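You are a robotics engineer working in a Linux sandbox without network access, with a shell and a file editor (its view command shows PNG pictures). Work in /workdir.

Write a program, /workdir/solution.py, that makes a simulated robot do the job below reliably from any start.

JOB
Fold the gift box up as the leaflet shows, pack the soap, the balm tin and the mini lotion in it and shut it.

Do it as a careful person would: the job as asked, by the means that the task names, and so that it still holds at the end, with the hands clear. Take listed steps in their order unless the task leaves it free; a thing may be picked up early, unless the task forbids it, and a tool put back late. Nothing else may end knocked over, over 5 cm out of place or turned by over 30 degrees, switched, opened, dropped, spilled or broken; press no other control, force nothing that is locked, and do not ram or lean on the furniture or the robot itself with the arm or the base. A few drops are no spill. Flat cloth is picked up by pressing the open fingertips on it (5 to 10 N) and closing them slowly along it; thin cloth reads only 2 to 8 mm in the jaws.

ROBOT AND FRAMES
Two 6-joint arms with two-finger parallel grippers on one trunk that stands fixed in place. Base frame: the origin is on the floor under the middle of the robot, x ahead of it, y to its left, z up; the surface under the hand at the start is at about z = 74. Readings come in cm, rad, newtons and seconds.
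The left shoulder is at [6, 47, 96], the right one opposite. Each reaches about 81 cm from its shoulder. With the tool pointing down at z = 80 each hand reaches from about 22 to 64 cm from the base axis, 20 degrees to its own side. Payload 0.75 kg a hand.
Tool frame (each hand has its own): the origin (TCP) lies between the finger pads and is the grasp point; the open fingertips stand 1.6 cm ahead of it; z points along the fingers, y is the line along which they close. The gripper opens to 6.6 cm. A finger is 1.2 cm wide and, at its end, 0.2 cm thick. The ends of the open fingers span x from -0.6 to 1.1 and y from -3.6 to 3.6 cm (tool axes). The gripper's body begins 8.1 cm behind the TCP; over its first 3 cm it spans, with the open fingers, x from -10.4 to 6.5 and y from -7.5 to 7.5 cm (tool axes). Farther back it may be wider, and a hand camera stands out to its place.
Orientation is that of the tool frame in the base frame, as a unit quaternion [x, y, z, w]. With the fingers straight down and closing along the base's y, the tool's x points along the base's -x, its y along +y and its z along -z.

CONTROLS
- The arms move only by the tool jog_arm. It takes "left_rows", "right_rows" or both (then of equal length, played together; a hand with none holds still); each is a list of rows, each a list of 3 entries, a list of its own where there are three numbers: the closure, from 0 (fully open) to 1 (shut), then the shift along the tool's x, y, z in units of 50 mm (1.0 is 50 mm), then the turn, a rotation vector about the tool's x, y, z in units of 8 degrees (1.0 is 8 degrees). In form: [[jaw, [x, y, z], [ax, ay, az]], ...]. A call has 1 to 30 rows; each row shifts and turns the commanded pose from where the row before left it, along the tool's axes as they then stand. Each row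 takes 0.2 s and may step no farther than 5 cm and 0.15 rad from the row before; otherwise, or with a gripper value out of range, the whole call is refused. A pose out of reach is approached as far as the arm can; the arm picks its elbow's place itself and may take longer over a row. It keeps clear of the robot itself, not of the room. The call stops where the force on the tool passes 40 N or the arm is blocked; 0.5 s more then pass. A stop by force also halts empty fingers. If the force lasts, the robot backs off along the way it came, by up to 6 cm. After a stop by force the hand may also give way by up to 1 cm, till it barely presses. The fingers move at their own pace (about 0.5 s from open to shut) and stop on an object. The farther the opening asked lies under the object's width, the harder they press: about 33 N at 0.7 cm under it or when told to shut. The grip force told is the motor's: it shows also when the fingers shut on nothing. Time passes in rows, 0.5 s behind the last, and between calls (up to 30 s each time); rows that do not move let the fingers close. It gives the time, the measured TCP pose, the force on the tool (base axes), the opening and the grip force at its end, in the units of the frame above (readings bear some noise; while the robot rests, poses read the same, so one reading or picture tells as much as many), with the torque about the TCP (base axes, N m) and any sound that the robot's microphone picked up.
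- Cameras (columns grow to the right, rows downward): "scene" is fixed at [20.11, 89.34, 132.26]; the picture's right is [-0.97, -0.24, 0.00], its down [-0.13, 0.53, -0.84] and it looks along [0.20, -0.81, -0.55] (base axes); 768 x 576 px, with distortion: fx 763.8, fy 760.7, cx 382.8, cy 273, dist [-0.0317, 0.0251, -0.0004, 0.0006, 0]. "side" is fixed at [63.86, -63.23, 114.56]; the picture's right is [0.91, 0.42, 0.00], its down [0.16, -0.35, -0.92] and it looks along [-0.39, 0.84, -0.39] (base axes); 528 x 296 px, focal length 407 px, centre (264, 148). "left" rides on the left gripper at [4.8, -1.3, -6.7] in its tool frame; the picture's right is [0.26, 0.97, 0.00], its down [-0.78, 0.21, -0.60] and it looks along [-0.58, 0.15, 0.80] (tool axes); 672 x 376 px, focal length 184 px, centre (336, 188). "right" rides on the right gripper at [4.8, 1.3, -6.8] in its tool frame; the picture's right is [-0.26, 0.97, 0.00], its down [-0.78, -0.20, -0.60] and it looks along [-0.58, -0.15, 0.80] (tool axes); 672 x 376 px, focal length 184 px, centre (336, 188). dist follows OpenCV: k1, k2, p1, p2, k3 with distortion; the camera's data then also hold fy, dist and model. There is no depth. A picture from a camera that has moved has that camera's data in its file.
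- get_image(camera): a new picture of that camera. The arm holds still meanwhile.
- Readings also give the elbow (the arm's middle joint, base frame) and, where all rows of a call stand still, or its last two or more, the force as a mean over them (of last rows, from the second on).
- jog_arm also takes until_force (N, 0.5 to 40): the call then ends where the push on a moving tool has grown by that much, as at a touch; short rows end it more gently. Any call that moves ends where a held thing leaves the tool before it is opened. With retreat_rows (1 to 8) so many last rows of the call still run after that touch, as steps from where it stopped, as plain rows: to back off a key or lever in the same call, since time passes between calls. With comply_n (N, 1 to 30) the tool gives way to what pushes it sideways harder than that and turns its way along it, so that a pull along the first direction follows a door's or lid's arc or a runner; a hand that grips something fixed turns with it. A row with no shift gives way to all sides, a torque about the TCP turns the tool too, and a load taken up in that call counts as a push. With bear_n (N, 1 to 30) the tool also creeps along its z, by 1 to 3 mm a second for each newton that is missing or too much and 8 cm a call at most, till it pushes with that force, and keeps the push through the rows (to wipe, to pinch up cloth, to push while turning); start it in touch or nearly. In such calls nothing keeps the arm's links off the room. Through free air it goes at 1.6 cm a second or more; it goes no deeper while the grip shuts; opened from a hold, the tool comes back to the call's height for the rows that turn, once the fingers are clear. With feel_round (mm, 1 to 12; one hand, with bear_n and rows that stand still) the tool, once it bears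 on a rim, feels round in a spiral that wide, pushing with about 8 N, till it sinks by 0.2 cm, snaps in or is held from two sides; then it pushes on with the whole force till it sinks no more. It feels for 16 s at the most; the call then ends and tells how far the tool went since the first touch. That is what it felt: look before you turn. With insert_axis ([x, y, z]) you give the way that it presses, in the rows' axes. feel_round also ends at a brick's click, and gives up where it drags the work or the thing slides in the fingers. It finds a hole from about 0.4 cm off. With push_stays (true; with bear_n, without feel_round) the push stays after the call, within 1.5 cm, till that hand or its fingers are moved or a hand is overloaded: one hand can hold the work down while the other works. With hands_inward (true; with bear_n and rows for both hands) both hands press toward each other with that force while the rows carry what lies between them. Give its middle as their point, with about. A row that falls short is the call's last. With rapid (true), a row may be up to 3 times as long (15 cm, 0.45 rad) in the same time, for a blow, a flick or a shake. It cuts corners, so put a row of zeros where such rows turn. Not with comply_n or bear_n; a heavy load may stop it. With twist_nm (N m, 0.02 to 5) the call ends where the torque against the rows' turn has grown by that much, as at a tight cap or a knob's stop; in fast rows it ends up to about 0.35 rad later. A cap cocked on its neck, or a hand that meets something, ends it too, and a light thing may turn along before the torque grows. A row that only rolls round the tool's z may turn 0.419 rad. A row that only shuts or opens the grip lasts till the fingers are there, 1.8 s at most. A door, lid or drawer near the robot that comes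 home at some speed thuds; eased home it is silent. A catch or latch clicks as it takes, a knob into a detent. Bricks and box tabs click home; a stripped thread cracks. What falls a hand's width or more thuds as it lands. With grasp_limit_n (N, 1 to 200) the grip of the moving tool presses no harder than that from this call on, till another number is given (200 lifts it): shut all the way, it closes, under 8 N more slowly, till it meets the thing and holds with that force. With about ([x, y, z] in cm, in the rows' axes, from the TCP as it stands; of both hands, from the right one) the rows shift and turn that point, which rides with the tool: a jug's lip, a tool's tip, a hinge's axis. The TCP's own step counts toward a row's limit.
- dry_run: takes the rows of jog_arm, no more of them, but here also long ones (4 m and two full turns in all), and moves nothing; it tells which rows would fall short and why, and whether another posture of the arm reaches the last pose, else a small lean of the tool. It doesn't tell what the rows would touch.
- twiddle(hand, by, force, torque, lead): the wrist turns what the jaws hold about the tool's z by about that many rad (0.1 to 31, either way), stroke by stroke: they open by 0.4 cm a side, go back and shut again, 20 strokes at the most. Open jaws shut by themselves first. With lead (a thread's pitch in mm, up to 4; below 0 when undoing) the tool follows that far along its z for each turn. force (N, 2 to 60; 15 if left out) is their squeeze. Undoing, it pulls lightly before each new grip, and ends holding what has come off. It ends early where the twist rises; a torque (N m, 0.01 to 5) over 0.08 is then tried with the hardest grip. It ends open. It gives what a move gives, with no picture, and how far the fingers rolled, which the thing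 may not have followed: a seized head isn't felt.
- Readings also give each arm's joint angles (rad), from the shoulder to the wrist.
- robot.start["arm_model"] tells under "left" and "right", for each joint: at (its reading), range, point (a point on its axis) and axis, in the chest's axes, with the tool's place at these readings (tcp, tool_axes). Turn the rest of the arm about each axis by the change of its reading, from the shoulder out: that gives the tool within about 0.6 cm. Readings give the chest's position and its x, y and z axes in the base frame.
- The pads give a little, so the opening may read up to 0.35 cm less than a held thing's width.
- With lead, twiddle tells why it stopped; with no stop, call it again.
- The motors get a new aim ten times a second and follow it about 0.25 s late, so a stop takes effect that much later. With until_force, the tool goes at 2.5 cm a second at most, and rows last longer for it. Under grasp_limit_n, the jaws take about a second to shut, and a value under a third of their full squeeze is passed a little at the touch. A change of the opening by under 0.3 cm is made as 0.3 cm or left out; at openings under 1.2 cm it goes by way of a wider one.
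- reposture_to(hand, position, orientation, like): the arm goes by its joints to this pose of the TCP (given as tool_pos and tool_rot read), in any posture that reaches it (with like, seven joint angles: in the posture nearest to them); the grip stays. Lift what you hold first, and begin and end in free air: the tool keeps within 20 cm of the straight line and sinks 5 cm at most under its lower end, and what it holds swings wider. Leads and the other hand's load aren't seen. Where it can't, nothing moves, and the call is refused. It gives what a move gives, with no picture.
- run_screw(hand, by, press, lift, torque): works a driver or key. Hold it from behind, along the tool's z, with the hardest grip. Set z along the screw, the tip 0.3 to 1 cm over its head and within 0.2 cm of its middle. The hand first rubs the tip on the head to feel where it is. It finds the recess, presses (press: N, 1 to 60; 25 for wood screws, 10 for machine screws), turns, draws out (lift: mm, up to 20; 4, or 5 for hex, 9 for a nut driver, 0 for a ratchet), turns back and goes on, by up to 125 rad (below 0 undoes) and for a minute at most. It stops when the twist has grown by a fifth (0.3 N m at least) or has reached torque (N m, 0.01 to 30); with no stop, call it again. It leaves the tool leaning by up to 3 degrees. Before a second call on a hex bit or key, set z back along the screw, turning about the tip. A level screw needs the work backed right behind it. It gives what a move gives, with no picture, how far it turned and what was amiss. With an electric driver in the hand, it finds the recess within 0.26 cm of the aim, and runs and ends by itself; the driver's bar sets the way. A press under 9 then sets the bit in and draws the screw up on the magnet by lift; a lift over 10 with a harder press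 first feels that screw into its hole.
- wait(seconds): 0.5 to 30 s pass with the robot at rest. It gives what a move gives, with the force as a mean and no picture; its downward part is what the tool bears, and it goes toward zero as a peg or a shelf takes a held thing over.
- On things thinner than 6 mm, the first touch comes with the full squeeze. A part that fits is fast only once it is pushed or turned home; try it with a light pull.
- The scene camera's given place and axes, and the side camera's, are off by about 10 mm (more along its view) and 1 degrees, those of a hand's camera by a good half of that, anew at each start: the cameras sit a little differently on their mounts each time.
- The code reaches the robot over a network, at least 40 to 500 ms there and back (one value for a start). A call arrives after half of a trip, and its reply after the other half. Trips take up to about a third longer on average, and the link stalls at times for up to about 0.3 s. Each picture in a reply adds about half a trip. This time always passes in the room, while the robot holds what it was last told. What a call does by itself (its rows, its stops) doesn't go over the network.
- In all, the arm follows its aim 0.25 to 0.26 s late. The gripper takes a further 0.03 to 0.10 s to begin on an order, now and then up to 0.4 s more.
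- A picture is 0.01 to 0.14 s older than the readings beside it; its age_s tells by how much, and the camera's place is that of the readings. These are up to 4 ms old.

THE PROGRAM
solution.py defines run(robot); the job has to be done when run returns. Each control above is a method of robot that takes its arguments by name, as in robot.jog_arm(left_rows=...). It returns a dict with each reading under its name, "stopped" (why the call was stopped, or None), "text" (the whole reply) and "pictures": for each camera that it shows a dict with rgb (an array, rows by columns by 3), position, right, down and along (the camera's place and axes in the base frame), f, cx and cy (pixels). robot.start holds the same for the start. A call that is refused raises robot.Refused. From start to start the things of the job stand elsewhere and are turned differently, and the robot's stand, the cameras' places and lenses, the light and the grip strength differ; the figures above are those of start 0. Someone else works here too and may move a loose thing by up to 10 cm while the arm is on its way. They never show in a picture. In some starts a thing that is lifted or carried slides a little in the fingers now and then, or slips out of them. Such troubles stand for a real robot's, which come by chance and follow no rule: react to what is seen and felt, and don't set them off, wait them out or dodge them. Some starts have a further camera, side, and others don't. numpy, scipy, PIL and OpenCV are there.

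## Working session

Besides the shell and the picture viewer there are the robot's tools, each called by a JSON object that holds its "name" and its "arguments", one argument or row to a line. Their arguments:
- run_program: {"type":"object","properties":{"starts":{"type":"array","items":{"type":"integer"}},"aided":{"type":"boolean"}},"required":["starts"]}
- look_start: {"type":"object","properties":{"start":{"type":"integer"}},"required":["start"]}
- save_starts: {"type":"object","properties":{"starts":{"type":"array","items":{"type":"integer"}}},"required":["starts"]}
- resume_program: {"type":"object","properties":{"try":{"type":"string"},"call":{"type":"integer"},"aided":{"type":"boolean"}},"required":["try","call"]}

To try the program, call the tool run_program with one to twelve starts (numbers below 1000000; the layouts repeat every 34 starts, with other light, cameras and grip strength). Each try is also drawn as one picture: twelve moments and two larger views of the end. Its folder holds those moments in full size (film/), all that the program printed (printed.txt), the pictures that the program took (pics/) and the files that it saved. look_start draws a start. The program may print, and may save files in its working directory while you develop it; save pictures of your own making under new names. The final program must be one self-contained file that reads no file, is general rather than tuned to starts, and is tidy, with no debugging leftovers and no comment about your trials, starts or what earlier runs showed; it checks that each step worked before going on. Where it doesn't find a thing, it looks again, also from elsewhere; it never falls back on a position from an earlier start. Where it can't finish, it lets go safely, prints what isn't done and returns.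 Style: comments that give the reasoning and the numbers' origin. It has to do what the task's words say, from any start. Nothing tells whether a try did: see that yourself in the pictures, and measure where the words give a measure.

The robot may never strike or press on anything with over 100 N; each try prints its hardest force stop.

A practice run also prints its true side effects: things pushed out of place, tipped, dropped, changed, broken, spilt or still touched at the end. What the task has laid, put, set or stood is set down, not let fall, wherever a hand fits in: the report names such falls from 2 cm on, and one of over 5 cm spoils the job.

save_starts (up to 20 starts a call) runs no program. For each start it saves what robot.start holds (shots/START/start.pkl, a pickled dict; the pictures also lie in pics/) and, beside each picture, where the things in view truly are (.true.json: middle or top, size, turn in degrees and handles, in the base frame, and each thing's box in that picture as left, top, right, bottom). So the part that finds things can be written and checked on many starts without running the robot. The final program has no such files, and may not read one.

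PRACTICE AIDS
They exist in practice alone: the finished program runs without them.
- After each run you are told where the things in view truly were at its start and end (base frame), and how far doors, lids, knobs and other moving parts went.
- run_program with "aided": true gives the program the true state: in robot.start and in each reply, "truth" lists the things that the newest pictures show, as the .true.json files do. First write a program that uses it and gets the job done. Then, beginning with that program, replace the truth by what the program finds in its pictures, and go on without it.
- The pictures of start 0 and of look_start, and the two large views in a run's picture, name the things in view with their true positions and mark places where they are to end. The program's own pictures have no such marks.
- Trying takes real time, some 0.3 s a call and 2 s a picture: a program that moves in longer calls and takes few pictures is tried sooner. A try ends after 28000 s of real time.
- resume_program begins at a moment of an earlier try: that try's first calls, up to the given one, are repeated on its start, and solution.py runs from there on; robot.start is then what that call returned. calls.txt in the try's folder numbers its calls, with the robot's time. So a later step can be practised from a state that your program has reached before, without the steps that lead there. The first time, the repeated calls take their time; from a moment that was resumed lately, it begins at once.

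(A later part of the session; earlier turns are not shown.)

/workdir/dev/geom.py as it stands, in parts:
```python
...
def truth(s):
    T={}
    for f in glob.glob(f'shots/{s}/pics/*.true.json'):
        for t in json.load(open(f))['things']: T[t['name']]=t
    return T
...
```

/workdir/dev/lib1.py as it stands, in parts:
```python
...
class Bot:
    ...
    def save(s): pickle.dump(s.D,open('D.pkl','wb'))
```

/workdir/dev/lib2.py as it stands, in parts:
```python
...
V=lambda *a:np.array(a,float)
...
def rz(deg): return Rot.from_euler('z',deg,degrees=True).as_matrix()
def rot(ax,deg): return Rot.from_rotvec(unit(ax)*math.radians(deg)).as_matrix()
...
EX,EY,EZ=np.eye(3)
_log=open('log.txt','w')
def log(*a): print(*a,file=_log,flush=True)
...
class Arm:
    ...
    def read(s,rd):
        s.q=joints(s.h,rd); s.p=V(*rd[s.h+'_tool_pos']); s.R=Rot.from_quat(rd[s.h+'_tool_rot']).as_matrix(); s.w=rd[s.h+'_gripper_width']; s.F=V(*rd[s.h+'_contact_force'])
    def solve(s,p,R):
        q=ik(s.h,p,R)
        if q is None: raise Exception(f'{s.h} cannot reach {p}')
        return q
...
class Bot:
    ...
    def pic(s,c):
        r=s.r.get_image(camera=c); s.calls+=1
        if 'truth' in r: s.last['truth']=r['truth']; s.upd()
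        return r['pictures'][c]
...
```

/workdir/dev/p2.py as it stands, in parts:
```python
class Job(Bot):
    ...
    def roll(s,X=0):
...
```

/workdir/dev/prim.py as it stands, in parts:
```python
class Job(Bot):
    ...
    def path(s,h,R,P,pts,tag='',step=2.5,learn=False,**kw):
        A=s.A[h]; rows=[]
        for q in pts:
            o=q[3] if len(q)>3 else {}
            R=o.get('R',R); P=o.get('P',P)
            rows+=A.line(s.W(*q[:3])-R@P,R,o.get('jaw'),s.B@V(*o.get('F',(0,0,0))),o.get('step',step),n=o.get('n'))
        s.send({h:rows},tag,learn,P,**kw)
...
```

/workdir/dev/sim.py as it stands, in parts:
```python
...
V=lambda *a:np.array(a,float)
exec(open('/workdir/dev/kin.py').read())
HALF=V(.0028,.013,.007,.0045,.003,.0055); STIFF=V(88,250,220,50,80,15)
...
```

```bash
cd /workdir; cat $(dev/L)/log.txt | cut -c1-200
```

```text
#5 press l -0.1,12.1,0.3 e -0.1,0.1,0.0 F -2,2,13 r -6.0,-14.8,0.3 e -0.0,-0.3,0.0 F -1,-2,16 | 0.0,0.0,0.2 -13.0   
#6 drag l 0.1,11.7,0.3 e 0.1,-0.3,0.0 F 2,-1,0 r -6.4,-14.7,0.3 e -0.4,-0.2,0.0 F -3,-8,13 | 0.4,-0.6,0.2 -10.0   
#7 off l 0.0,11.8,2.5 e 0.0,-0.2,0.3 F -0,0,-3 r -6.3,-14.7,2.2 e -0.3,-0.2,-0.1 F -0,1,-2 | 0.4,-0.7,0.2 -10.0   
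#11 hold r -0.8,-5.3,-0.1 e 0.2,-0.3,-0.4 F -3,-11,24 | 0.1,0.2,0.1 -10.0   
#16 butt l 13.2,-1.9,-0.2 e -0.3,0.2,0.0 F 12,-0,-0 | 0.0,0.3,0.1 -10.0   
#17 lift l 12.1,-1.1,2.1 e -0.2,0.8,-0.5 F 12,-1,-2 | -0.6,0.6,0.1 -8.0  rs=28 
#18 free l 14.1,-1.4,1.6 e -0.1,0.5,-0.1 F -4,2,1 | -0.6,0.6,0.1 -8.0  rs=8 
#20 scoop l 10.3,1.7,3.6 e 0.3,0.7,0.2 F 8,-1,-2 | -0.0,0.1,0.1 -7.0  rs=65 
#21 over l 5.6,1.6,2.7 e -0.2,0.6,0.1 F 5,-0,3 w3.0 | -0.0,0.1,0.1 -7.0  rbe=-2 rfe=-2 rs=135 
#22 rest l 11.5,1.6,5.6 e -0.2,0.6,-0.1 F -4,0,0 w2.9 | -0.0,0.1,0.1 -7.0  rbe=-1 rfe=-1 rs=68 
#26 swing l -13.9,-1.8,-0.1 e -1.0,-0.5,0.0 F -5,-1,3 | 0.0,0.0,0.1 -7.0  rbe=-1 rfe=-1 rs=68 
#27 butt l -13.8,-1.8,-0.1 e 0.1,0.1,0.0 F -7,1,2 | 0.1,0.0,0.1 -7.0  rbe=-1 rfe=-1 rs=68 
#28 lift l -11.9,-1.6,2.9 e 1.1,0.3,0.2 F -1,-0,-2 | 0.2,-0.1,0.1 -8.0  rbe=-1 rfe=-1 rs=68 
#29 free l -14.8,-1.7,1.5 e -0.0,0.1,-0.3 F 1,-1,2 | 0.2,-0.1,0.1 -8.0  rbe=-1 rfe=-1 rs=68 
#33 swing l -13.8,-1.9,-0.1 e -0.9,-0.6,-0.0 F -7,-1,6 | 0.1,0.0,0.1 -8.0  rbe=-1 rfe=-1 rs=68 
#34 butt l -13.6,-1.9,-0.1 e 0.2,0.0,0.0 F -8,1,6 | 0.3,-0.1,0.1 -9.0  rbe=-1 rfe=-1 rs=68 
#35 lift l -11.5,-1.7,2.8 e 1.2,0.2,0.1 F 0,-0,-2 | 0.4,-0.0,0.1 -9.0  rbe=-1 rfe=-1 rs=68 
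#36 free l -14.5,-1.7,1.5 e 0.1,0.2,-0.2 F 0,1,2 | 0.4,-0.0,0.1 -9.0  rbe=-1 rfe=-1 rs=68 
#40 swing l -13.9,-1.9,-0.1 e -0.9,-0.5,0.0 F -6,-1,6 | 0.0,0.0,0.1 -9.0  rbe=-1 rfe=-1 rs=68 
#41 butt l -13.9,-1.9,-0.1 e 0.0,0.1,0.0 F -8,1,3 | 0.0,0.0,0.1 -9.0  rbe=-1 rfe=-1 rs=68 
#42 lift l -11.8,-1.5,3.1 e 1.2,0.4,0.4 F -0,1,-1 | 0.0,-0.1,0.1 -9.0  rbe=-1 rfe=-1 rs=68 
#43 free l -14.8,-1.7,1.7 e 0.0,0.3,-0.0 F 0,-0,1 | 0.0,-0.1,0.1 -9.0  rbe=-1 rfe=-1 rs=68 
#47 swing l -13.9,-1.9,-0.1 e -1.0,-0.6,-0.0 F -6,-0,1 | 0.0,0.0,0.1 -9.0  rbe=-1 rfe=-1 rs=68 
#48 butt l -13.8,-1.9,-0.1 e 0.0,0.1,0.0 F -6,0,1 | 0.1,0.0,0.1 -9.0  rbe=-1 rfe=-1 rs=68 
#49 lift l -11.8,-1.6,3.1 e 1.1,0.3,0.4 F -1,-1,-3 | 0.1,0.0,0.1 -9.0  rbe=-1 rfe=-1 rs=68 
#50 free l -14.8,-1.9,1.7 e -0.0,-0.0,-0.0 F 0,-1,2 | 0.1,0.0,0.1 -9.0  rbe=-1 rfe=-1 rs=68 
#54 swing l -14.0,-1.8,-0.1 e -1.0,-0.3,-0.0 F -5,-1,2 | 0.0,0.0,0.1 -9.0  rbe=-1 rfe=-1 rs=68 
#55 butt l -13.9,-1.6,-0.1 e 0.0,0.1,0.1 F -5,-0,-0 | 0.0,0.0,0.1 -9.0  rbe=-1 rfe=-1 rs=68 
#56 lift l -11.8,-1.1,3.1 e 1.2,0.6,0.5 F -1,1,-3 | 0.0,0.0,0.1 -9.0  rbe=-1 rfe=-1 rs=68 
#57 free l -14.8,-1.2,1.7 e 0.0,0.4,-0.1 F 1,-0,1 | 0.0,0.0,0.1 -9.0  rbe=-1 rfe=-1 rs=68 
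#59 scoop l -9.4,1.2,4.1 e 0.6,0.2,0.6 F -0,1,-3 | 0.0,0.0,0.1 -9.0  rbe=-1 rfe=-1 rs=68 
#60 over l -5.6,1.6,2.6 e 0.2,0.6,-0.0 F -3,0,1 w2.9 | 0.0,0.0,0.1 -9.0  rbe=-1 rfe=-1 rs=68 
#61 rest l -11.6,1.2,5.8 e 0.1,0.2,0.1 F 2,-1,-3 w2.9 | 0.0,0.0,0.1 -9.0  rbe=-1 rfe=-1 rs=68 
#64 hold r 0.1,-14.6,0.4 e 0.1,-0.1,0.2 F -2,-8,27 | -0.2,-0.9,0.2 -9.0  rfe=-1 rs=68 
#67 ear120 l -6.1,4.5,3.5 e 0.2,-0.2,0.1 F 3,-1,-2 | 0.0,0.0,0.2 -9.0  iw=1 rbe=-1 rfe=-1 
#68 press l -8.2,2.9,3.7 e 0.2,-0.1,0.3 F 3,0,-3 | 0.0,0.0,0.2 -9.0  iw=1 rfe=-1 rs=68 
#69 rest l -5.1,7.8,9.0 e 0.1,-0.2,-0.0 F 0,-0,-2 | 0.0,0.0,0.2 -9.0  iw=1 rbe=-1 rfe=-1 
#72 ear120 l 6.5,5.1,3.5 e 0.2,0.4,0.1 F -3,2,2 | 0.0,0.0,0.2 -9.0  iw=1 rbe=133 rfe=-1 rs=62 
#73 press l 8.5,3.3,3.5 e 0.1,0.3,0.1 F -5,2,0 | 0.0,0.0,0.2 -9.0  iw=1 rbe=166 rfe=-1 rs=54 
#74 rest l 5.4,8.4,9.3 e 0.2,0.3,0.3 F 1,0,-2 | 0.0,0.0,0.2 -9.0  iw=1 rbe=84 rfe=-1 rs=55 wt=-1 
#77 ear120 l 6.0,-6.6,4.5 e -0.3,-2.0,1.1 F 5,-10,1 | -2.4,0.4,0.1 -2.0  iw=1 rbe=84 rfe=105 rs=91 wt=-1 
#78 press l 7.9,-4.7,4.1 e -0.5,-1.8,0.7 F -1,-6,3 | -3.9,0.4,0.2 4.0  rbe=84 rfe=128 rs=54 
#79 rest l 5.5,-7.6,8.7 e 0.3,0.4,-0.3 F -0,0,-2 | -4.7,0.3,0.2 7.0  iw=1 rbe=84 rfe=65 rs=63 wt=-1 
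#83 hold l 1.0,2.2,0.1 e 0.0,0.2,-0.1 F -2,3,19 | 0.0,0.0,0.1 6.0  rbe=84 rfe=65 rs=63 
#86 ear120 r -5.9,-5.2,3.0 e 0.4,-0.5,-0.4 F -3,-4,1 | 0.0,0.0,0.1 6.0  rbe=84 rfe=65 rs=63 
#87 press r -7.9,-3.4,2.7 e 0.5,-0.4,-0.7 F 4,5,-3 | 0.0,0.0,0.1 6.0  rbe=84 rfe=65 rs=63 
#88 rest r -4.9,-8.5,8.1 e 0.3,-0.4,-0.9 F 0,0,-3 | 0.0,0.0,0.1 6.0  rbe=84 rfe=65 rs=63 
```

```bash
cd /workdir; ls runs/015_start33 runs/015_start33/film runs/015_start33/pics | head -50; cat dev/geom.py; ls shots/33 shots/33/pics; python3 -c "
import cv2,numpy as np
a=[cv2.imread(f'shots/{s}/pics/000_left.png') for s in (33,5,12,20)]
cv2.imwrite('pics/v.png',np.vstack([np.hstack(a[:2]),np.hstack(a[2:])]))"
```

```text
runs/015_start33:
calls.txt
film
film.png
log.txt
pics
printed.txt
solution.py

runs/015_start33/film:
00_0s.png
01_13s.png
02_27s.png
03_38s.png
04_49s.png
05_60s.png
06_77s.png
07_91s.png
08_102s.png
09_114s.png
10_128s.png
11_143s.png

runs/015_start33/pics:
000_left.json
000_left.png
000_right.json
000_right.png
000_scene.json
000_scene.png
000_side.json
000_side.png
import json,glob,pickle,numpy as np,cv2,collections
np.set_printoptions(precision=2,suppress=True)
def truth(s):
    T={}
    for f in glob.glob(f'shots/{s}/pics/*.true.json'):
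        for t in json.load(open(f))['things']: T[t['name']]=t
    return T
def proj(c,P):
    d=P-c['position']; x=d@c['right']; y=d@c['down']; z=d@c['along']; x=x/z;y=y/z
    if 'dist' in c:
        k1,k2,p1,p2,k3=c['dist']; r=x*x+y*y; g=1+k1*r+k2*r*r+k3*r**3
        x,y=x*g+2*p1*x*y+p2*(r+2*x*x),y*g+p1*(r+2*y*y)+2*p2*x*y
    return np.stack([c['cx']+c['f']*x,c['cy']+c.get('fy',c['f'])*y],-1)
if __name__=='__main__':
  A=collections.defaultdict(list); ims={}
  for s in range(34):
    T=truth(s); b=T['gift box']; a=np.radians(b['yaw']); R=np.array([[np.cos(a),-np.sin(a),0],[np.sin(a),np.cos(a),0],[0,0,1]]); c=np.array(b['centre']); c[2]=74
    for n,t in T.items():
        if 'pivot' in t: A[n].append(np.r_[(np.array(t['pivot'])-c)@R,(np.array(t['centre'])-c)@R,np.array(t['axis'])@R,t['shut_open'], (np.array(t['handles'][0])-c)@R if 'handles' in t else []])
        if n=='leaflet': print(s,'leaflet in box frame',(np.array(t['centre'])-c)@R,t['yaw']-b['yaw'])
    d=pickle.load(open(f'shots/{s}/start.pkl','rb')); cam=d['pictures']['scene']
    yy,xx=np.mgrid[32:-20:-0.04,-16:16:0.04]
    P=np.stack([xx,yy,0*xx+.25],-1)@R.T+c
    uv=proj(cam,P).astype(np.float32)
    ims[s]=cv2.remap(cam['rgb'][...,::-1].copy(),uv[...,0],uv[...,1],cv2.INTER_CUBIC)
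  for n,v in A.items(): print(n,len(v),np.mean(v,0))
  red=lambda im:cv2.GaussianBlur(((im[...,2].astype(np.float32)-im[...,1])/(im.astype(np.float32).sum(2)+20)).clip(0,.25),(0,0),3)
  ref=red(ims[33]); Ws=[];out=[]
  for s in [33,0,3,7,9,11,15,19,21,22,26,27,28,30,24,13,4,17,31]:
    W=np.eye(3,dtype=np.float32)
    try: cc,W=cv2.findTransformECC(cv2.resize(ref,None,fx=.25,fy=.25),cv2.resize(red(ims[s]),None,fx=.25,fy=.25),W,cv2.MOTION_HOMOGRAPHY,(3,200,1e-6))
    except Exception as e: continue
    S=np.diag([4,4,1.]); W=S@W@np.linalg.inv(S)
    if cc>0.985: Ws.append(W/W[2,2]); out.append(cv2.warpPerspective(ims[s],W,(800,1300),flags=cv2.WARP_INVERSE_MAP+cv2.INTER_CUBIC))
  print(len(out)); m=np.mean(out,0).astype(np.uint8)
  m=cv2.warpPerspective(m,np.mean(Ws,0),(800,1300))
  m=np.clip(m*1.5,0,255).astype(np.uint8)
  for x in range(-15,16): cv2.line(m,(int((x+16)*25),0),(int((x+16)*25),20 if x%5 else 1300),(255,255,0),1)
  for y in range(-19,32): cv2.line(m,(0,int((32-y)*25)),(20 if y%5 else 800,int((32-y)*25)),(255,255,0),1)
  cv2.imwrite('pics/blank.png',m)
shots/33:
pics
start.pkl

shots/33/pics:
000_left.json
000_left.png
000_left.true.json
000_right.json
000_right.png
000_right.true.json
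000_scene.json
000_scene.png
000_scene.true.json
000_side.json
000_side.png
000_side.true.json
```

View /workdir/pics/v.png

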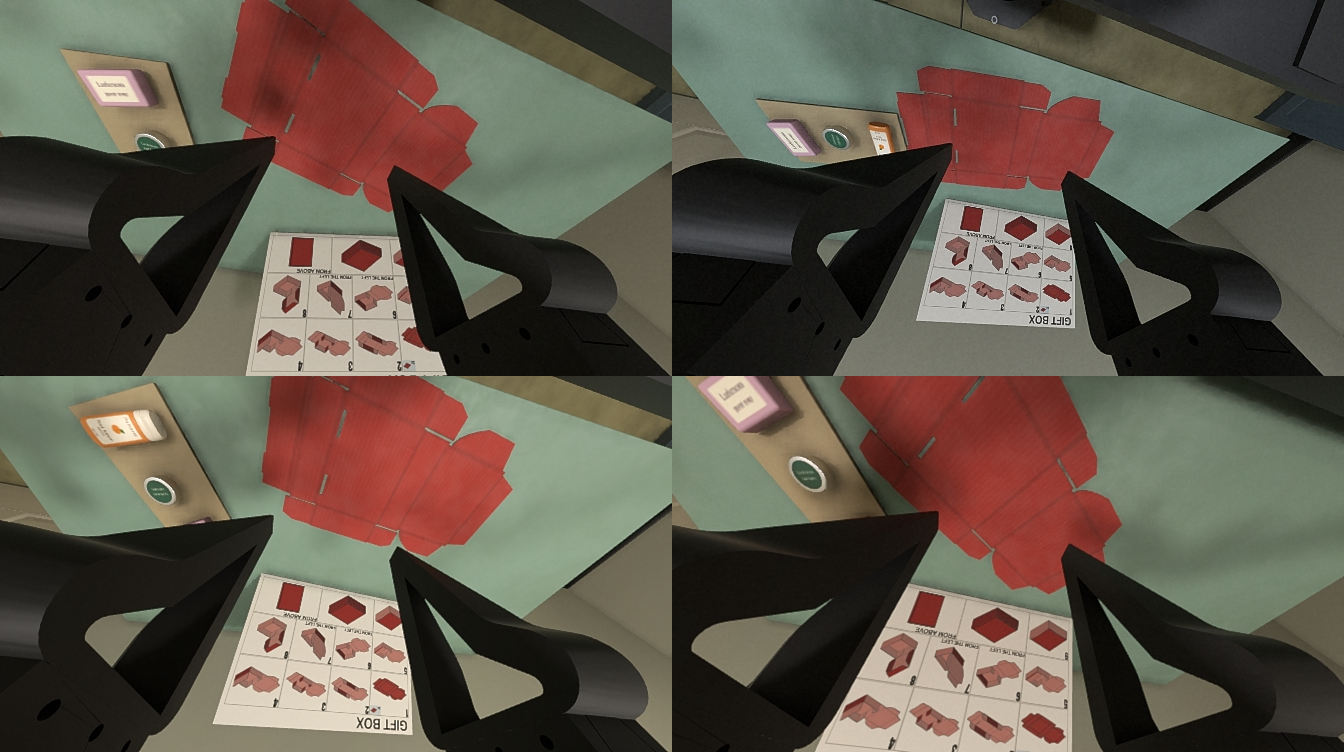

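```bash
cd /workdir
cat > dev/vis.py <<'EOF'
CARD=.27
def mirrored(p): return p+[(-x,y) for x,y in p[::-1]]
PANELS={'base':(None,None,None,mirrored([(8.65,-6.9),(8.65,6.9)]))}
for _n,_g in(('far',1),('near',-1)):
    _m=lambda p:[(_g*x,y) for x,y in p]
    PANELS[_n+' side']=('base',(_g*8.65,0),(0,-_g),_m([(8.65,-6.57),(13.45,-6.57),(13.45,6.57),(8.65,6.57)]))
    PANELS[_n+' front ear']=(_n+' side',(0,-6.57),(-1,0),_m([(8.9,-6.57),(13.25,-6.57),(13.2,-10.7),(12.3,-12.4),(8.9,-12.4)]))
    PANELS[_n+' back ear']=(_n+' side',(0,6.57),(1,0),_m([(8.9,6.57),(13.25,6.57),(13.1,10),(12,11.95),(8.9,11.95)]))
PANELS['front wall']=('base',(0,-6.9),(-1,0),mirrored([(8.6,-6.9),(8.6,-11.72)]))
PANELS['wall top']=('front wall',(0,-11.72),(-1,0),mirrored([(8.4,-11.72),(8.4,-12.4)]))
PANELS['inner wall']=('wall top',(0,-12.4),(-1,0),mirrored([(8.3,-12.4),(8.0,-16.9)]))
PANELS['back wall']=('base',(0,6.9),(1,0),mirrored([(8.5,6.9),(8.5,11.71)]))
PANELS['lid']=('back wall',(0,11.71),(1,0),mirrored([(8.17,11.71),(8.17,24.5)]))
for _n,_g in(('far',1),('near',-1)):
    PANELS[_n+' wing']=('lid',(_g*8.17,0),(0,-_g),[(_g*x,y) for x,y in[(8.17,12.2),(9.4,12.8),(10.2,13.6),(11.1,14.9),(11.8,16.4),(11.8,22.3),(8.17,23.9)]])
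PANELS['flap']=('lid',(0,24.5),(1,0),mirrored([(7.4,24.5),(6.3,28.4)]))
def project(cam,P):
    d=(P-cam['p'])@cam['R']; z=np.maximum(d[...,2],.3); x,y=d[...,0]/z,d[...,1]/z
    if 'dist' in cam:
        k1,k2,p1,p2,k3=cam['dist']; r=np.minimum(x*x+y*y,1); g=1+k1*r+k2*r*r+k3*r**3
        x,y=x*g+2*p1*x*y+p2*(r+2*x*x),y*g+p1*(r+2*y*y)+2*p2*x*y
    return np.stack([cam['cx']+cam['f']*x,cam['cy']+cam.get('fy',cam['f'])*y],-1)
def camera(pic):
    cam=dict(pic); cam['p']=V(*pic['position']); u,_,v=np.linalg.svd(np.column_stack([pic['right'],pic['down'],pic['along']])); cam['R']=u@v
    return cam
EOF
cat > /tmp/a.py <<'EOF'
import sys; sys.path.insert(0,'dev')
from geom import *
d=pickle.load(open('shots/33/start.pkl','rb'))
for k,c in d['pictures'].items(): print(k,{a:(b if a!='rgb' else b.shape) for a,b in c.items()})
print(d['arm_model']['left'])
EOF
python3 /tmp/a.py | cut -c1-1500
```

```text
scene {'position': array([ 27.03, -67.03, 131.62]), 'right': array([ 0.98, -0.18,  0.  ]), 'down': array([-0.1 , -0.55, -0.83]), 'along': array([ 0.15,  0.81, -0.56]), 'f': 779.3, 'cx': 382.8, 'cy': 273.0, 'fy': 776.2, 'dist': array([-0.03,  0.03, -0.  ,  0.  ,  0.  ]), 'model': 'radial', 'age_s': 0.045, 'rgb': (576, 768, 3)}
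right {'position': array([ 27.15, -13.75, 111.47]), 'right': array([ 0.25,  0.97, -0.02]), 'down': array([ 0.79, -0.19,  0.59]), 'along': array([ 0.57, -0.16, -0.81]), 'f': 183.5, 'cx': 336.0, 'cy': 188.0, 'age_s': 0.029, 'rgb': (376, 672, 3)}
left {'position': array([ 29.09,   8.63, 106.38]), 'right': array([-0.25,  0.97,  0.02]), 'down': array([0.79, 0.19, 0.59]), 'along': array([ 0.57,  0.16, -0.81]), 'f': 183.5, 'cx': 336.0, 'cy': 188.0, 'age_s': 0.044, 'rgb': (376, 672, 3)}
side {'position': array([   1.45, -140.84,  139.71]), 'right': array([ 0.96, -0.29,  0.  ]), 'down': array([-0.1 , -0.33, -0.94]), 'along': array([ 0.28,  0.9 , -0.34]), 'f': 406.6, 'cx': 264.0, 'cy': 148.0, 'age_s': 0.029, 'rgb': (296, 528, 3)}
{'at': [0.9252, 0.38415, 0.0, 1.25786, 0.00192, 1.52245, 0.91944], 'range': [[-3.05433, 3.05433], [-1.81514, 1.22173], [0.0, 0.0], [0.03491, 3.10669], [-3.05433, 3.05433], [-1.8326, 2.19911], [-3.05433, 3.05433]], 'point': [[6.0, 47.0, -4.8], [6.0, 47.0, 0.0], [6.0, 47.0, 0.0], [16.09, 33.61, 25.58], [28.09, 17.68, 24.16], [34.09, 9.71, 23.45], [33.93, 9.89, 12.98]], 'axis': [[0.0, 0.0, -1.0], [0.7987, 0.6017, 0.0], [0.0, 0.0, 0.0], [0.7987, 0.6017, 0.0], [-0.6002, 0.7967, 0.0711], [0.7986, 0.6018, -0.0019], [0.0152, -0.0171, 0.9997]], 'slides': [False, False, False, False, False, False, False], 'tcp': [33.8, 10.05, 3.48], 'tool_axes': [[-0.9999, 0.0047, 0.0145], [0.0049, 0.9998, 0.017], [-0.0144, 0.0171, -0.9998]]}
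```

```bash
cd /workdir; cat >> dev/vis.py <<'EOF'
HINGES=[n for n in PANELS if n!='base']
def chain(n): return [] if n=='base' else chain(PANELS[n][0])+[n]
def _rim():
    rows=[]
    for k,(n,(_,_,_,poly)) in enumerate(PANELS.items()):
        poly=np.array(poly,float); mid=poly.mean(0)
        for a,b in zip(poly,np.roll(poly,-1,0)):
            L=np.linalg.norm(b-a); t=(b-a)/L; out=V(t[1],-t[0]); out*=np.sign(out@(a-mid))
            m=int(L/.45)
            rows+=[[k,*(a+(b-a)*(i+.5)/m),0,*t,0,*out,0] for i in range(m)]
    rows=np.array(rows); return rows[:,0].astype(int),rows[:,1:4],rows[:,4:7],rows[:,7:10]
OWNER,RIM,ALONG,OUT=_rim()
MOVES=np.array([[h in chain(n) for h in HINGES] for n in PANELS])
def unfold(c,B,angles):
    """each panel's rotation and shift from the flat blank's mid-plane into the base frame"""
    T={'base':(B,c+B[:,2]*CARD/2)}
    for n,a in zip(HINGES,angles):
        parent,o,axis,_=PANELS[n]; R,t=T[parent]; o=V(*o,0); Q=rot(V(*axis,0),a); T[n]=(R@Q,t+R@(o-Q@o))
    return T
def solids(T):
    return [np.array([(x,y,z) for x,y in PANELS[n][3] for z in(-CARD/2,CARD/2)])@R.T+t for n,(R,t) in T.items()]
def prepare(cam):
    im=cam['rgb'].astype(np.float32); r,g,b=im[...,0],im[...,1],im[...,2]
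    cam['chan']=np.dstack([r-g,(r-g)/(r+g+b+12),g]); return cam
def silhouette(cam,T):
    mask=np.zeros(cam['rgb'].shape[:2],np.uint8)
    for P in solids(T):
        if ((P-cam['p'])@cam['R'][:,2]).min()<1:
            hull=P[::2]; dense=np.concatenate([np.linspace(a,b,12) for a,b in zip(hull,np.roll(hull,-1,0))]); P=dense[(dense-cam['p'])@cam['R'][:,2]>1]
            if len(P)<3: continue
        cv2.fillConvexPoly(mask,cv2.convexHull((project(cam,P).clip(-8e3,8e3)*4).astype(np.int32)),1,shift=2)
    return mask
def edges(cam,T,reach):
    Rs=np.array([R for R,_ in T.values()])[OWNER]; ts=np.array([t for _,t in T.values()])[OWNER]
    turn=lambda v:np.einsum('nij,nj->ni',Rs,v)
    P=turn(RIM)+ts; uv=project(cam,P); t=project(cam,P+.05*turn(ALONG))-uv
    n=t[:,::-1]*V(1,-1); n/=np.linalg.norm(n,axis=1,keepdims=True)+1e-9
    n*=np.sign(((project(cam,P+.05*turn(OUT))-uv)*n).sum(1))[:,None]
    face=Rs[:,:,2]*CARD/2; P=P+face*np.sign(((project(cam,P+face)-uv)*n).sum(1))[:,None]; uv=project(cam,P)
    mask=silhouette(cam,T); H,W=mask.shape
    ok=((P-cam['p'])@cam['R'][:,2]>3)&(uv.min(1)>4)&(uv[:,0]<W-5)&(uv[:,1]<H-5)
    for d in(2.2,4,max(4,reach*.6)):
        q=np.rint(uv+n*d).astype(int); ok&=mask[q[:,1].clip(0,H-1),q[:,0].clip(0,W-1)]==0
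    i=np.flatnonzero(ok)
    if not len(i): return i,P[i],uv[i],n[i],np.zeros(0),np.zeros(0,bool)
    P,uv,n=P[i],uv[i],n[i]; s=np.arange(-reach-3,reach+3.1)
    q=(uv[:,None]+s[None,:,None]*n[:,None]).astype(np.float32); prof=cv2.remap(cam['chan'],q[...,0],q[...,1],cv2.INTER_LINEAR,borderMode=cv2.BORDER_REPLICATE)
    lin,red,green=prof[...,0],prof[...,1],prof[...,2]
    good=(red[:,:-6]>.2)&(red[:,6:]<.12)&(green[:,6:]>45)&(red[:,5:-1]<.14)
    drop=(lin[:,2:-4]-lin[:,4:-2])*good*np.exp(-.5*(s[3:-3]/reach)**2)
    k=drop.argmax(1); r=np.arange(len(i)); found=drop[r,k]>6
    win=lin[r[:,None],k[:,None]+np.arange(7)]; fall=np.maximum(win[:,:-1]-win[:,1:],0)
    off=s[k+3]+(fall*np.arange(-2.5,3)).sum(1)/(fall.sum(1)+1e-6)
    return i,P,uv,n,off,found
def slopes(cam,P,n):
    """pixels along n per cm of each point's motion"""
    uv=project(cam,P); return np.stack([((project(cam,P+.01*e)-uv)*n).sum(1)/.01 for e in np.eye(3)],1)
EOF
cat > dev/camfit.py <<'EOF'
import sys,math,pickle,numpy as np,cv2; sys.path.insert(0,'/workdir/dev')
from geom import truth
src=open('/workdir/dev/lib2.py').read().replace("open('log.txt','w')","open('/dev/null','w')").replace('#KIN',open('/workdir/dev/kin.py').read())
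exec(src); exec(open('/workdir/dev/vis.py').read())
def fitcam(cam,c,B,ang=None,reaches=(40,30,20,12,8,5,3,3,2)):
    """moves the camera so that the known box fits"""
    cam=dict(cam); T=unfold(c,B,np.zeros(14) if ang is None else ang); x=np.zeros(6); W=np.diag(1/V(1.5,1.5,1.5,.1,.1,.1)**2)
    for reach in reaches:
        i,P,uv,n,off,ok=edges(cam,T,reach)
        if ok.sum()<20: return None
        P,n,off,uv=P[ok],n[ok],off[ok],uv[ok]; G=slopes(cam,P,n); J=-np.c_[G,np.cross(P-cam['p'],G)]; d=np.zeros(6); sg=max(.4,reach/5)
        for _ in range(5):
            w=1/(1+((off-J@d)/sg/1.5)**2)/sg**2/4; H=J.T@(J*w[:,None])+W; d=np.linalg.solve(H,J.T@(w*off)-W@x)
        x+=d; cam['p']=cam['p']+d[:3]; cam['R']=Rot.from_rotvec(d[3:]).as_matrix()@cam['R']
    cam['res']=off-J@d; cam['H']=H-W; cam['n']=ok.sum(); cam['N']=len(ok); cam['i']=i[ok]; cam['G']=G; cam['nn']=n; cam['P']=P
    return cam
def drawfit(cam,T,scale=1):
    im=cv2.resize(cam['rgb'][...,::-1].copy(),None,fx=scale,fy=scale,interpolation=cv2.INTER_CUBIC)
    for P in solids(T):
        P=P[1::2]
        if ((P-cam['p'])@cam['R'][:,2]).min()>.5: cv2.polylines(im,[(((project(cam,P)+.5)*scale-.5)*8).astype(np.int32)],True,(0,255,255),1,cv2.LINE_AA,3)
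    return im
if __name__=='__main__':
    import time; ims=[]
    for s in range(34):
        d=pickle.load(open(f'shots/{s}/start.pkl','rb')); b=truth(s)['gift box']; c=V(*b['centre'][:2],74); B=rz(b['yaw']); out=str(s)
        for k in('left','scene'):
            c0=prepare(camera(d['pictures'][k])); t=time.time(); c1=fitcam(c0,c,B)
            if c1 is None: out+=' none'; continue
            dR=c1['R']@c0['R'].T; p=V(*d['left_tool_pos']) if k=='left' else c0['p']
            out+=f" | {k} n{c1['n']}/{c1['N']} r{np.median(np.abs(c1['res'])):.2f} dp{c1['p']+dR@(p-c0['p'])-p} dr{np.degrees(Rot.from_matrix(dR).as_rotvec()).round(1)}"
            if k=='left': ims.append(drawfit(c1,unfold(c,B,np.zeros(14)),2))
        print(out)
    cv2.imwrite('pics/v.png',ims[20])
EOF
python3 dev/camfit.py
```

```text
0 | left n164/189 r0.35 dp[0.17 0.12 0.58] dr[ 1.1 -0.4  0.6] | scene n248/294 r0.31 dp[ 0.34 -0.52  0.35] dr[ 1.3  0.4 -0.3]
1 | left n208/226 r0.24 dp[ 1.13  0.87 -0.68] dr[ 2.5 -2.9 -2.2] | scene n294/295 r0.29 dp[-0.1  -0.76 -1.37] dr[-0.7 -0.6 -0.9]
2 | left n269/298 r0.20 dp[ 0.19  0.87 -1.02] dr[ 3.5 -2.5 -4.5] | scene n296/296 r0.28 dp[-2.75  0.41  2.11] dr[0.3 0.2 0.3]
3 | left n237/296 r0.23 dp[ 0.47  0.22 -0.1 ] dr[-6.   1.5  3.5] | scene n293/294 r0.26 dp[-0.34 -1.8  -0.69] dr[0.6 0.3 0.1]
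4 | left n248/284 r0.32 dp[ 0.17  0.37 -0.58] dr[ 0.9 -1.7  2.3] | scene n296/296 r0.21 dp[ 0.66  0.09 -1.12] dr[ 0.6 -0.4 -0.3]
5 | left n246/292 r0.21 dp[-0.69 -0.66  0.24] dr[ 0.8 -5.4 -0.6] | scene n281/296 r0.27 dp[ 0.56  0.94 -0.45] dr[ 0.6  0.1 -0.4]
6 | left n193/237 r0.36 dp[ 0.73  0.27 -0.45] dr[ 0.1  1.2 -2. ] | scene n249/287 r0.26 dp[ 0.58 -0.14  1.03] dr[0.  0.4 0.4]
7 | left n269/301 r0.27 dp[ 0.04  1.07 -0.49] dr[-0.6  2.7 -1.1] | scene n293/297 r0.23 dp[-1.37 -0.03  0.06] dr[-0.1 -0.  -0.9]
8 | left n256/294 r0.16 dp[ 0.53 -0.07 -0.67] dr[ 4.3 -2.7 -5.6] | scene n288/288 r0.21 dp[-2.17  0.7   0.29] dr[-0.6  0.2  0.5]
9 | left n261/296 r0.24 dp[-0.32  1.11 -0.29] dr[0.8 1.8 1.9] | scene n290/290 r0.24 dp[-0.31  1.49 -1.03] dr[-0.3  0.5 -1.3]
10 | left n154/155 r0.26 dp[ 1.18  1.27 -0.37] dr[-3.5  0.5  0.4] | scene n273/296 r0.22 dp[-0.67  1.07 -0.35] dr[ 0.2 -0.  -1. ]
11 | left n259/296 r0.28 dp[ 0.32  0.46 -0.96] dr[-1.3 -0.7 -3. ] | scene n295/296 r0.28 dp[ 0.12 -0.56 -1.79] dr[ 0.2  0.1 -0.6]
12 | left n242/244 r0.29 dp[-0.26  0.12 -0.05] dr[-0.  -0.6 -2.9] | scene n199/299 r0.23 dp[-1.42 -0.48 -1.37] dr[ 0.2  0.  -0.1]
13 | left n213/229 r0.21 dp[-0.3   0.43 -0.05] dr[-2.   0.7 -0.4] | scene n255/300 r0.25 dp[ 0.29 -0.52 -1.01] dr[ 0.7  0.7 -0.4]
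14 | left n190/221 r0.24 dp[ 0.69 -0.45 -1.03] dr[-0.8 -0.8 -3. ] | scene n221/291 r0.22 dp[ 1.3  -0.34 -0.8 ] dr[-0.6 -0.1 -0.5]
15 | left n265/296 r0.25 dp[ 1.45  0.81 -1.36] dr[ 0.3 -0.8 -3.1] | scene n296/298 r0.29 dp[-0.84  1.02  1.36] dr[0.8 0.6 1.1]
16 | left n225/298 r0.27 dp[-0.19  1.05 -0.32] dr[-3.1  4.7  2.1] | scene n290/292 r0.24 dp[ 0.75  0.6  -0.29] dr[-0.3  0.6 -0.8]
17 | left n227/294 r0.22 dp[0.35 1.21 0.32] dr[ 1.7  1.4 -0.3] | scene n279/293 r0.21 dp[ 0.94  1.18 -0.28] dr[-0.1 -0.3 -0.3]
18 | left n248/296 r0.30 dp[0.25 0.24 0.53] dr[ 1.1 -0.4  0. ] | scene n293/294 r0.22 dp[-1.    0.86  0.08] dr[-0.  -0.6  0.6]
19 | left n276/301 r0.26 dp[-0.88 -0.4  -0.02] dr[-0.9 -3.3 -5.6] | scene n294/297 r0.24 dp[-0.41  0.73 -2.17] dr[-0.2 -0.3 -0.7]
20 | left n191/222 r0.35 dp[-0.27  0.48 -0.1 ] dr[-4.1  1.2 -0.5] | scene n236/295 r0.27 dp[1.36 0.54 0.38] dr[-0.6  0.4  0.4]
21 | left n263/295 r0.20 dp[-0.89 -0.28  0.29] dr[-3.1  0.7 -0.2] | scene n297/297 r0.29 dp[ 0.46 -0.42 -1.65] dr[0.6 0.1 0.2]
22 | left n246/299 r0.19 dp[-0.58  0.69  0.01] dr[-2.4  1.   4. ] | scene n287/295 r0.23 dp[-1.22 -0.56  1.15] dr[ 0.2 -0.   0.1]
23 | left n150/152 r0.27 dp[ 0.3  -0.65 -0.63] dr[ 0.9 -3.2  2.6] | scene n238/294 r0.27 dp[ 0.03  0.8  -0.44] dr[-0.  -0.5  0.4]
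24 | left n267/292 r0.17 dp[-0.42  0.54  0.28] dr[-0.5 -0.3 -1.5] | scene n294/297 r0.25 dp[-1.06  0.38 -0.24] dr[-0.1 -0.2  1.1]
25 | left n203/260 r0.37 dp[ 0.87  0.87 -0.26] dr[ 1.1  1.4 -1.8] | scene n232/297 r0.30 dp[ 0.14 -1.6  -0.13] dr[ 0.7  0.4 -0.4]
26 | left n231/293 r0.20 dp[ 0.42  0.86 -0.64] dr[ 0.7  2.8 -0.6] | scene n293/293 r0.26 dp[ 0.55 -1.61 -0.59] dr[ 0.5 -0.8 -0.2]
27 | left n226/244 r0.24 dp[-0.01  0.7  -0.2 ] dr[ 0.4  0.9 -0.3] | scene n297/298 r0.29 dp[-0.3   0.49 -0.63] dr[ 0.  -0.2 -0.3]
28 | left n249/291 r0.22 dp[ 0.24  0.58 -0.1 ] dr[ 0.9 -3.2  1.8] | scene n295/297 r0.26 dp[ 0.77  0.19 -1.38] dr[ 0.1  0.1 -0.6]
29 | left n244/283 r0.25 dp[-0.28 -0.17 -0.34] dr[-4.   2.1  1.9] | scene n286/290 r0.21 dp[ 0.38 -0.13 -1.22] dr[0.5 0.7 0.7]
30 | left n233/293 r0.20 dp[ 0.39  0.19 -0.02] dr[-0.4  1.1 -1.9] | scene n287/296 r0.24 dp[-0.51 -0.4   0.86] dr[ 0.2 -0.7 -0.3]
31 | left n228/295 r0.22 dp[0.25 0.7  0.32] dr[ 2.1 -0.4  0.1] | scene n294/294 r0.27 dp[-0.6   1.66  1.27] dr[ 0.4 -1.1 -0.6]
32 | left n230/265 r0.24 dp[-0.78  0.58  1.1 ] dr[-0.6  2.7 -3.4] | scene n293/298 r0.28 dp[-0.02 -0.56 -0.61] dr[0.1 1.1 0.5]
33 | left n220/264 r0.32 dp[-0.38  0.38  0.54] dr[-1.4  1.1  2.9] | scene n275/291 r0.25 dp[ 0.84  0.14 -0.46] dr[-1.4 -0.8 -0.2]
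```

```bash
cd /workdir; cat > /tmp/a.py <<'EOF'
import sys; sys.path.insert(0,'dev')
from camfit import *
acc=[];wt=[]
yy,xx=np.mgrid[30:-19:-0.035,-15:15:0.035]
for s in range(34):
    d=pickle.load(open(f'shots/{s}/start.pkl','rb')); b=truth(s)['gift box']; c=V(*b['centre'][:2],74); B=rz(b['yaw'])
    for k in('left','scene'):
        c1=fitcam(prepare(camera(d['pictures'][k])),c,B)
        P=np.stack([xx,yy,0*xx+.24],-1)@B.T+c; uv=project(c1,P).astype(np.float32)
        im=cv2.remap(c1['rgb'][...,::-1].astype(np.float32),uv[...,0],uv[...,1],cv2.INTER_CUBIC)
        ok=cv2.erode((im.max(2)>50).astype(np.uint8),np.ones((15,15))).astype(np.float32)
        dd=(P-c1['p']); z=dd@c1['R'][:,2]; w=ok*(c1['f']/np.maximum(z,1)*np.abs(dd[...,2])/np.linalg.norm(dd,axis=2))**4
        if k=='left': acc.append(im*w[...,None]); wt.append(w)
m=np.sum(acc,0)/(np.sum(wt,0)[...,None]+1e-6)
m=np.clip(m*1.5,0,255).astype(np.uint8); np.save('/tmp/m.npy',m)
m=np.rot90(m).copy()
S=1/.035
for n,(_,_,_,p) in PANELS.items():
    q=np.array([((30-y)*S,(15-x)*S) for x,y in p]); 
    for u in q: cv2.circle(m,(int(u[0]*8),int(u[1]*8)),12,(0,255,255),-1,cv2.LINE_AA,3)
cv2.imwrite('pics/v.png',m)
EOF
python3 /tmp/a.py
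```

```text
(no output)
```

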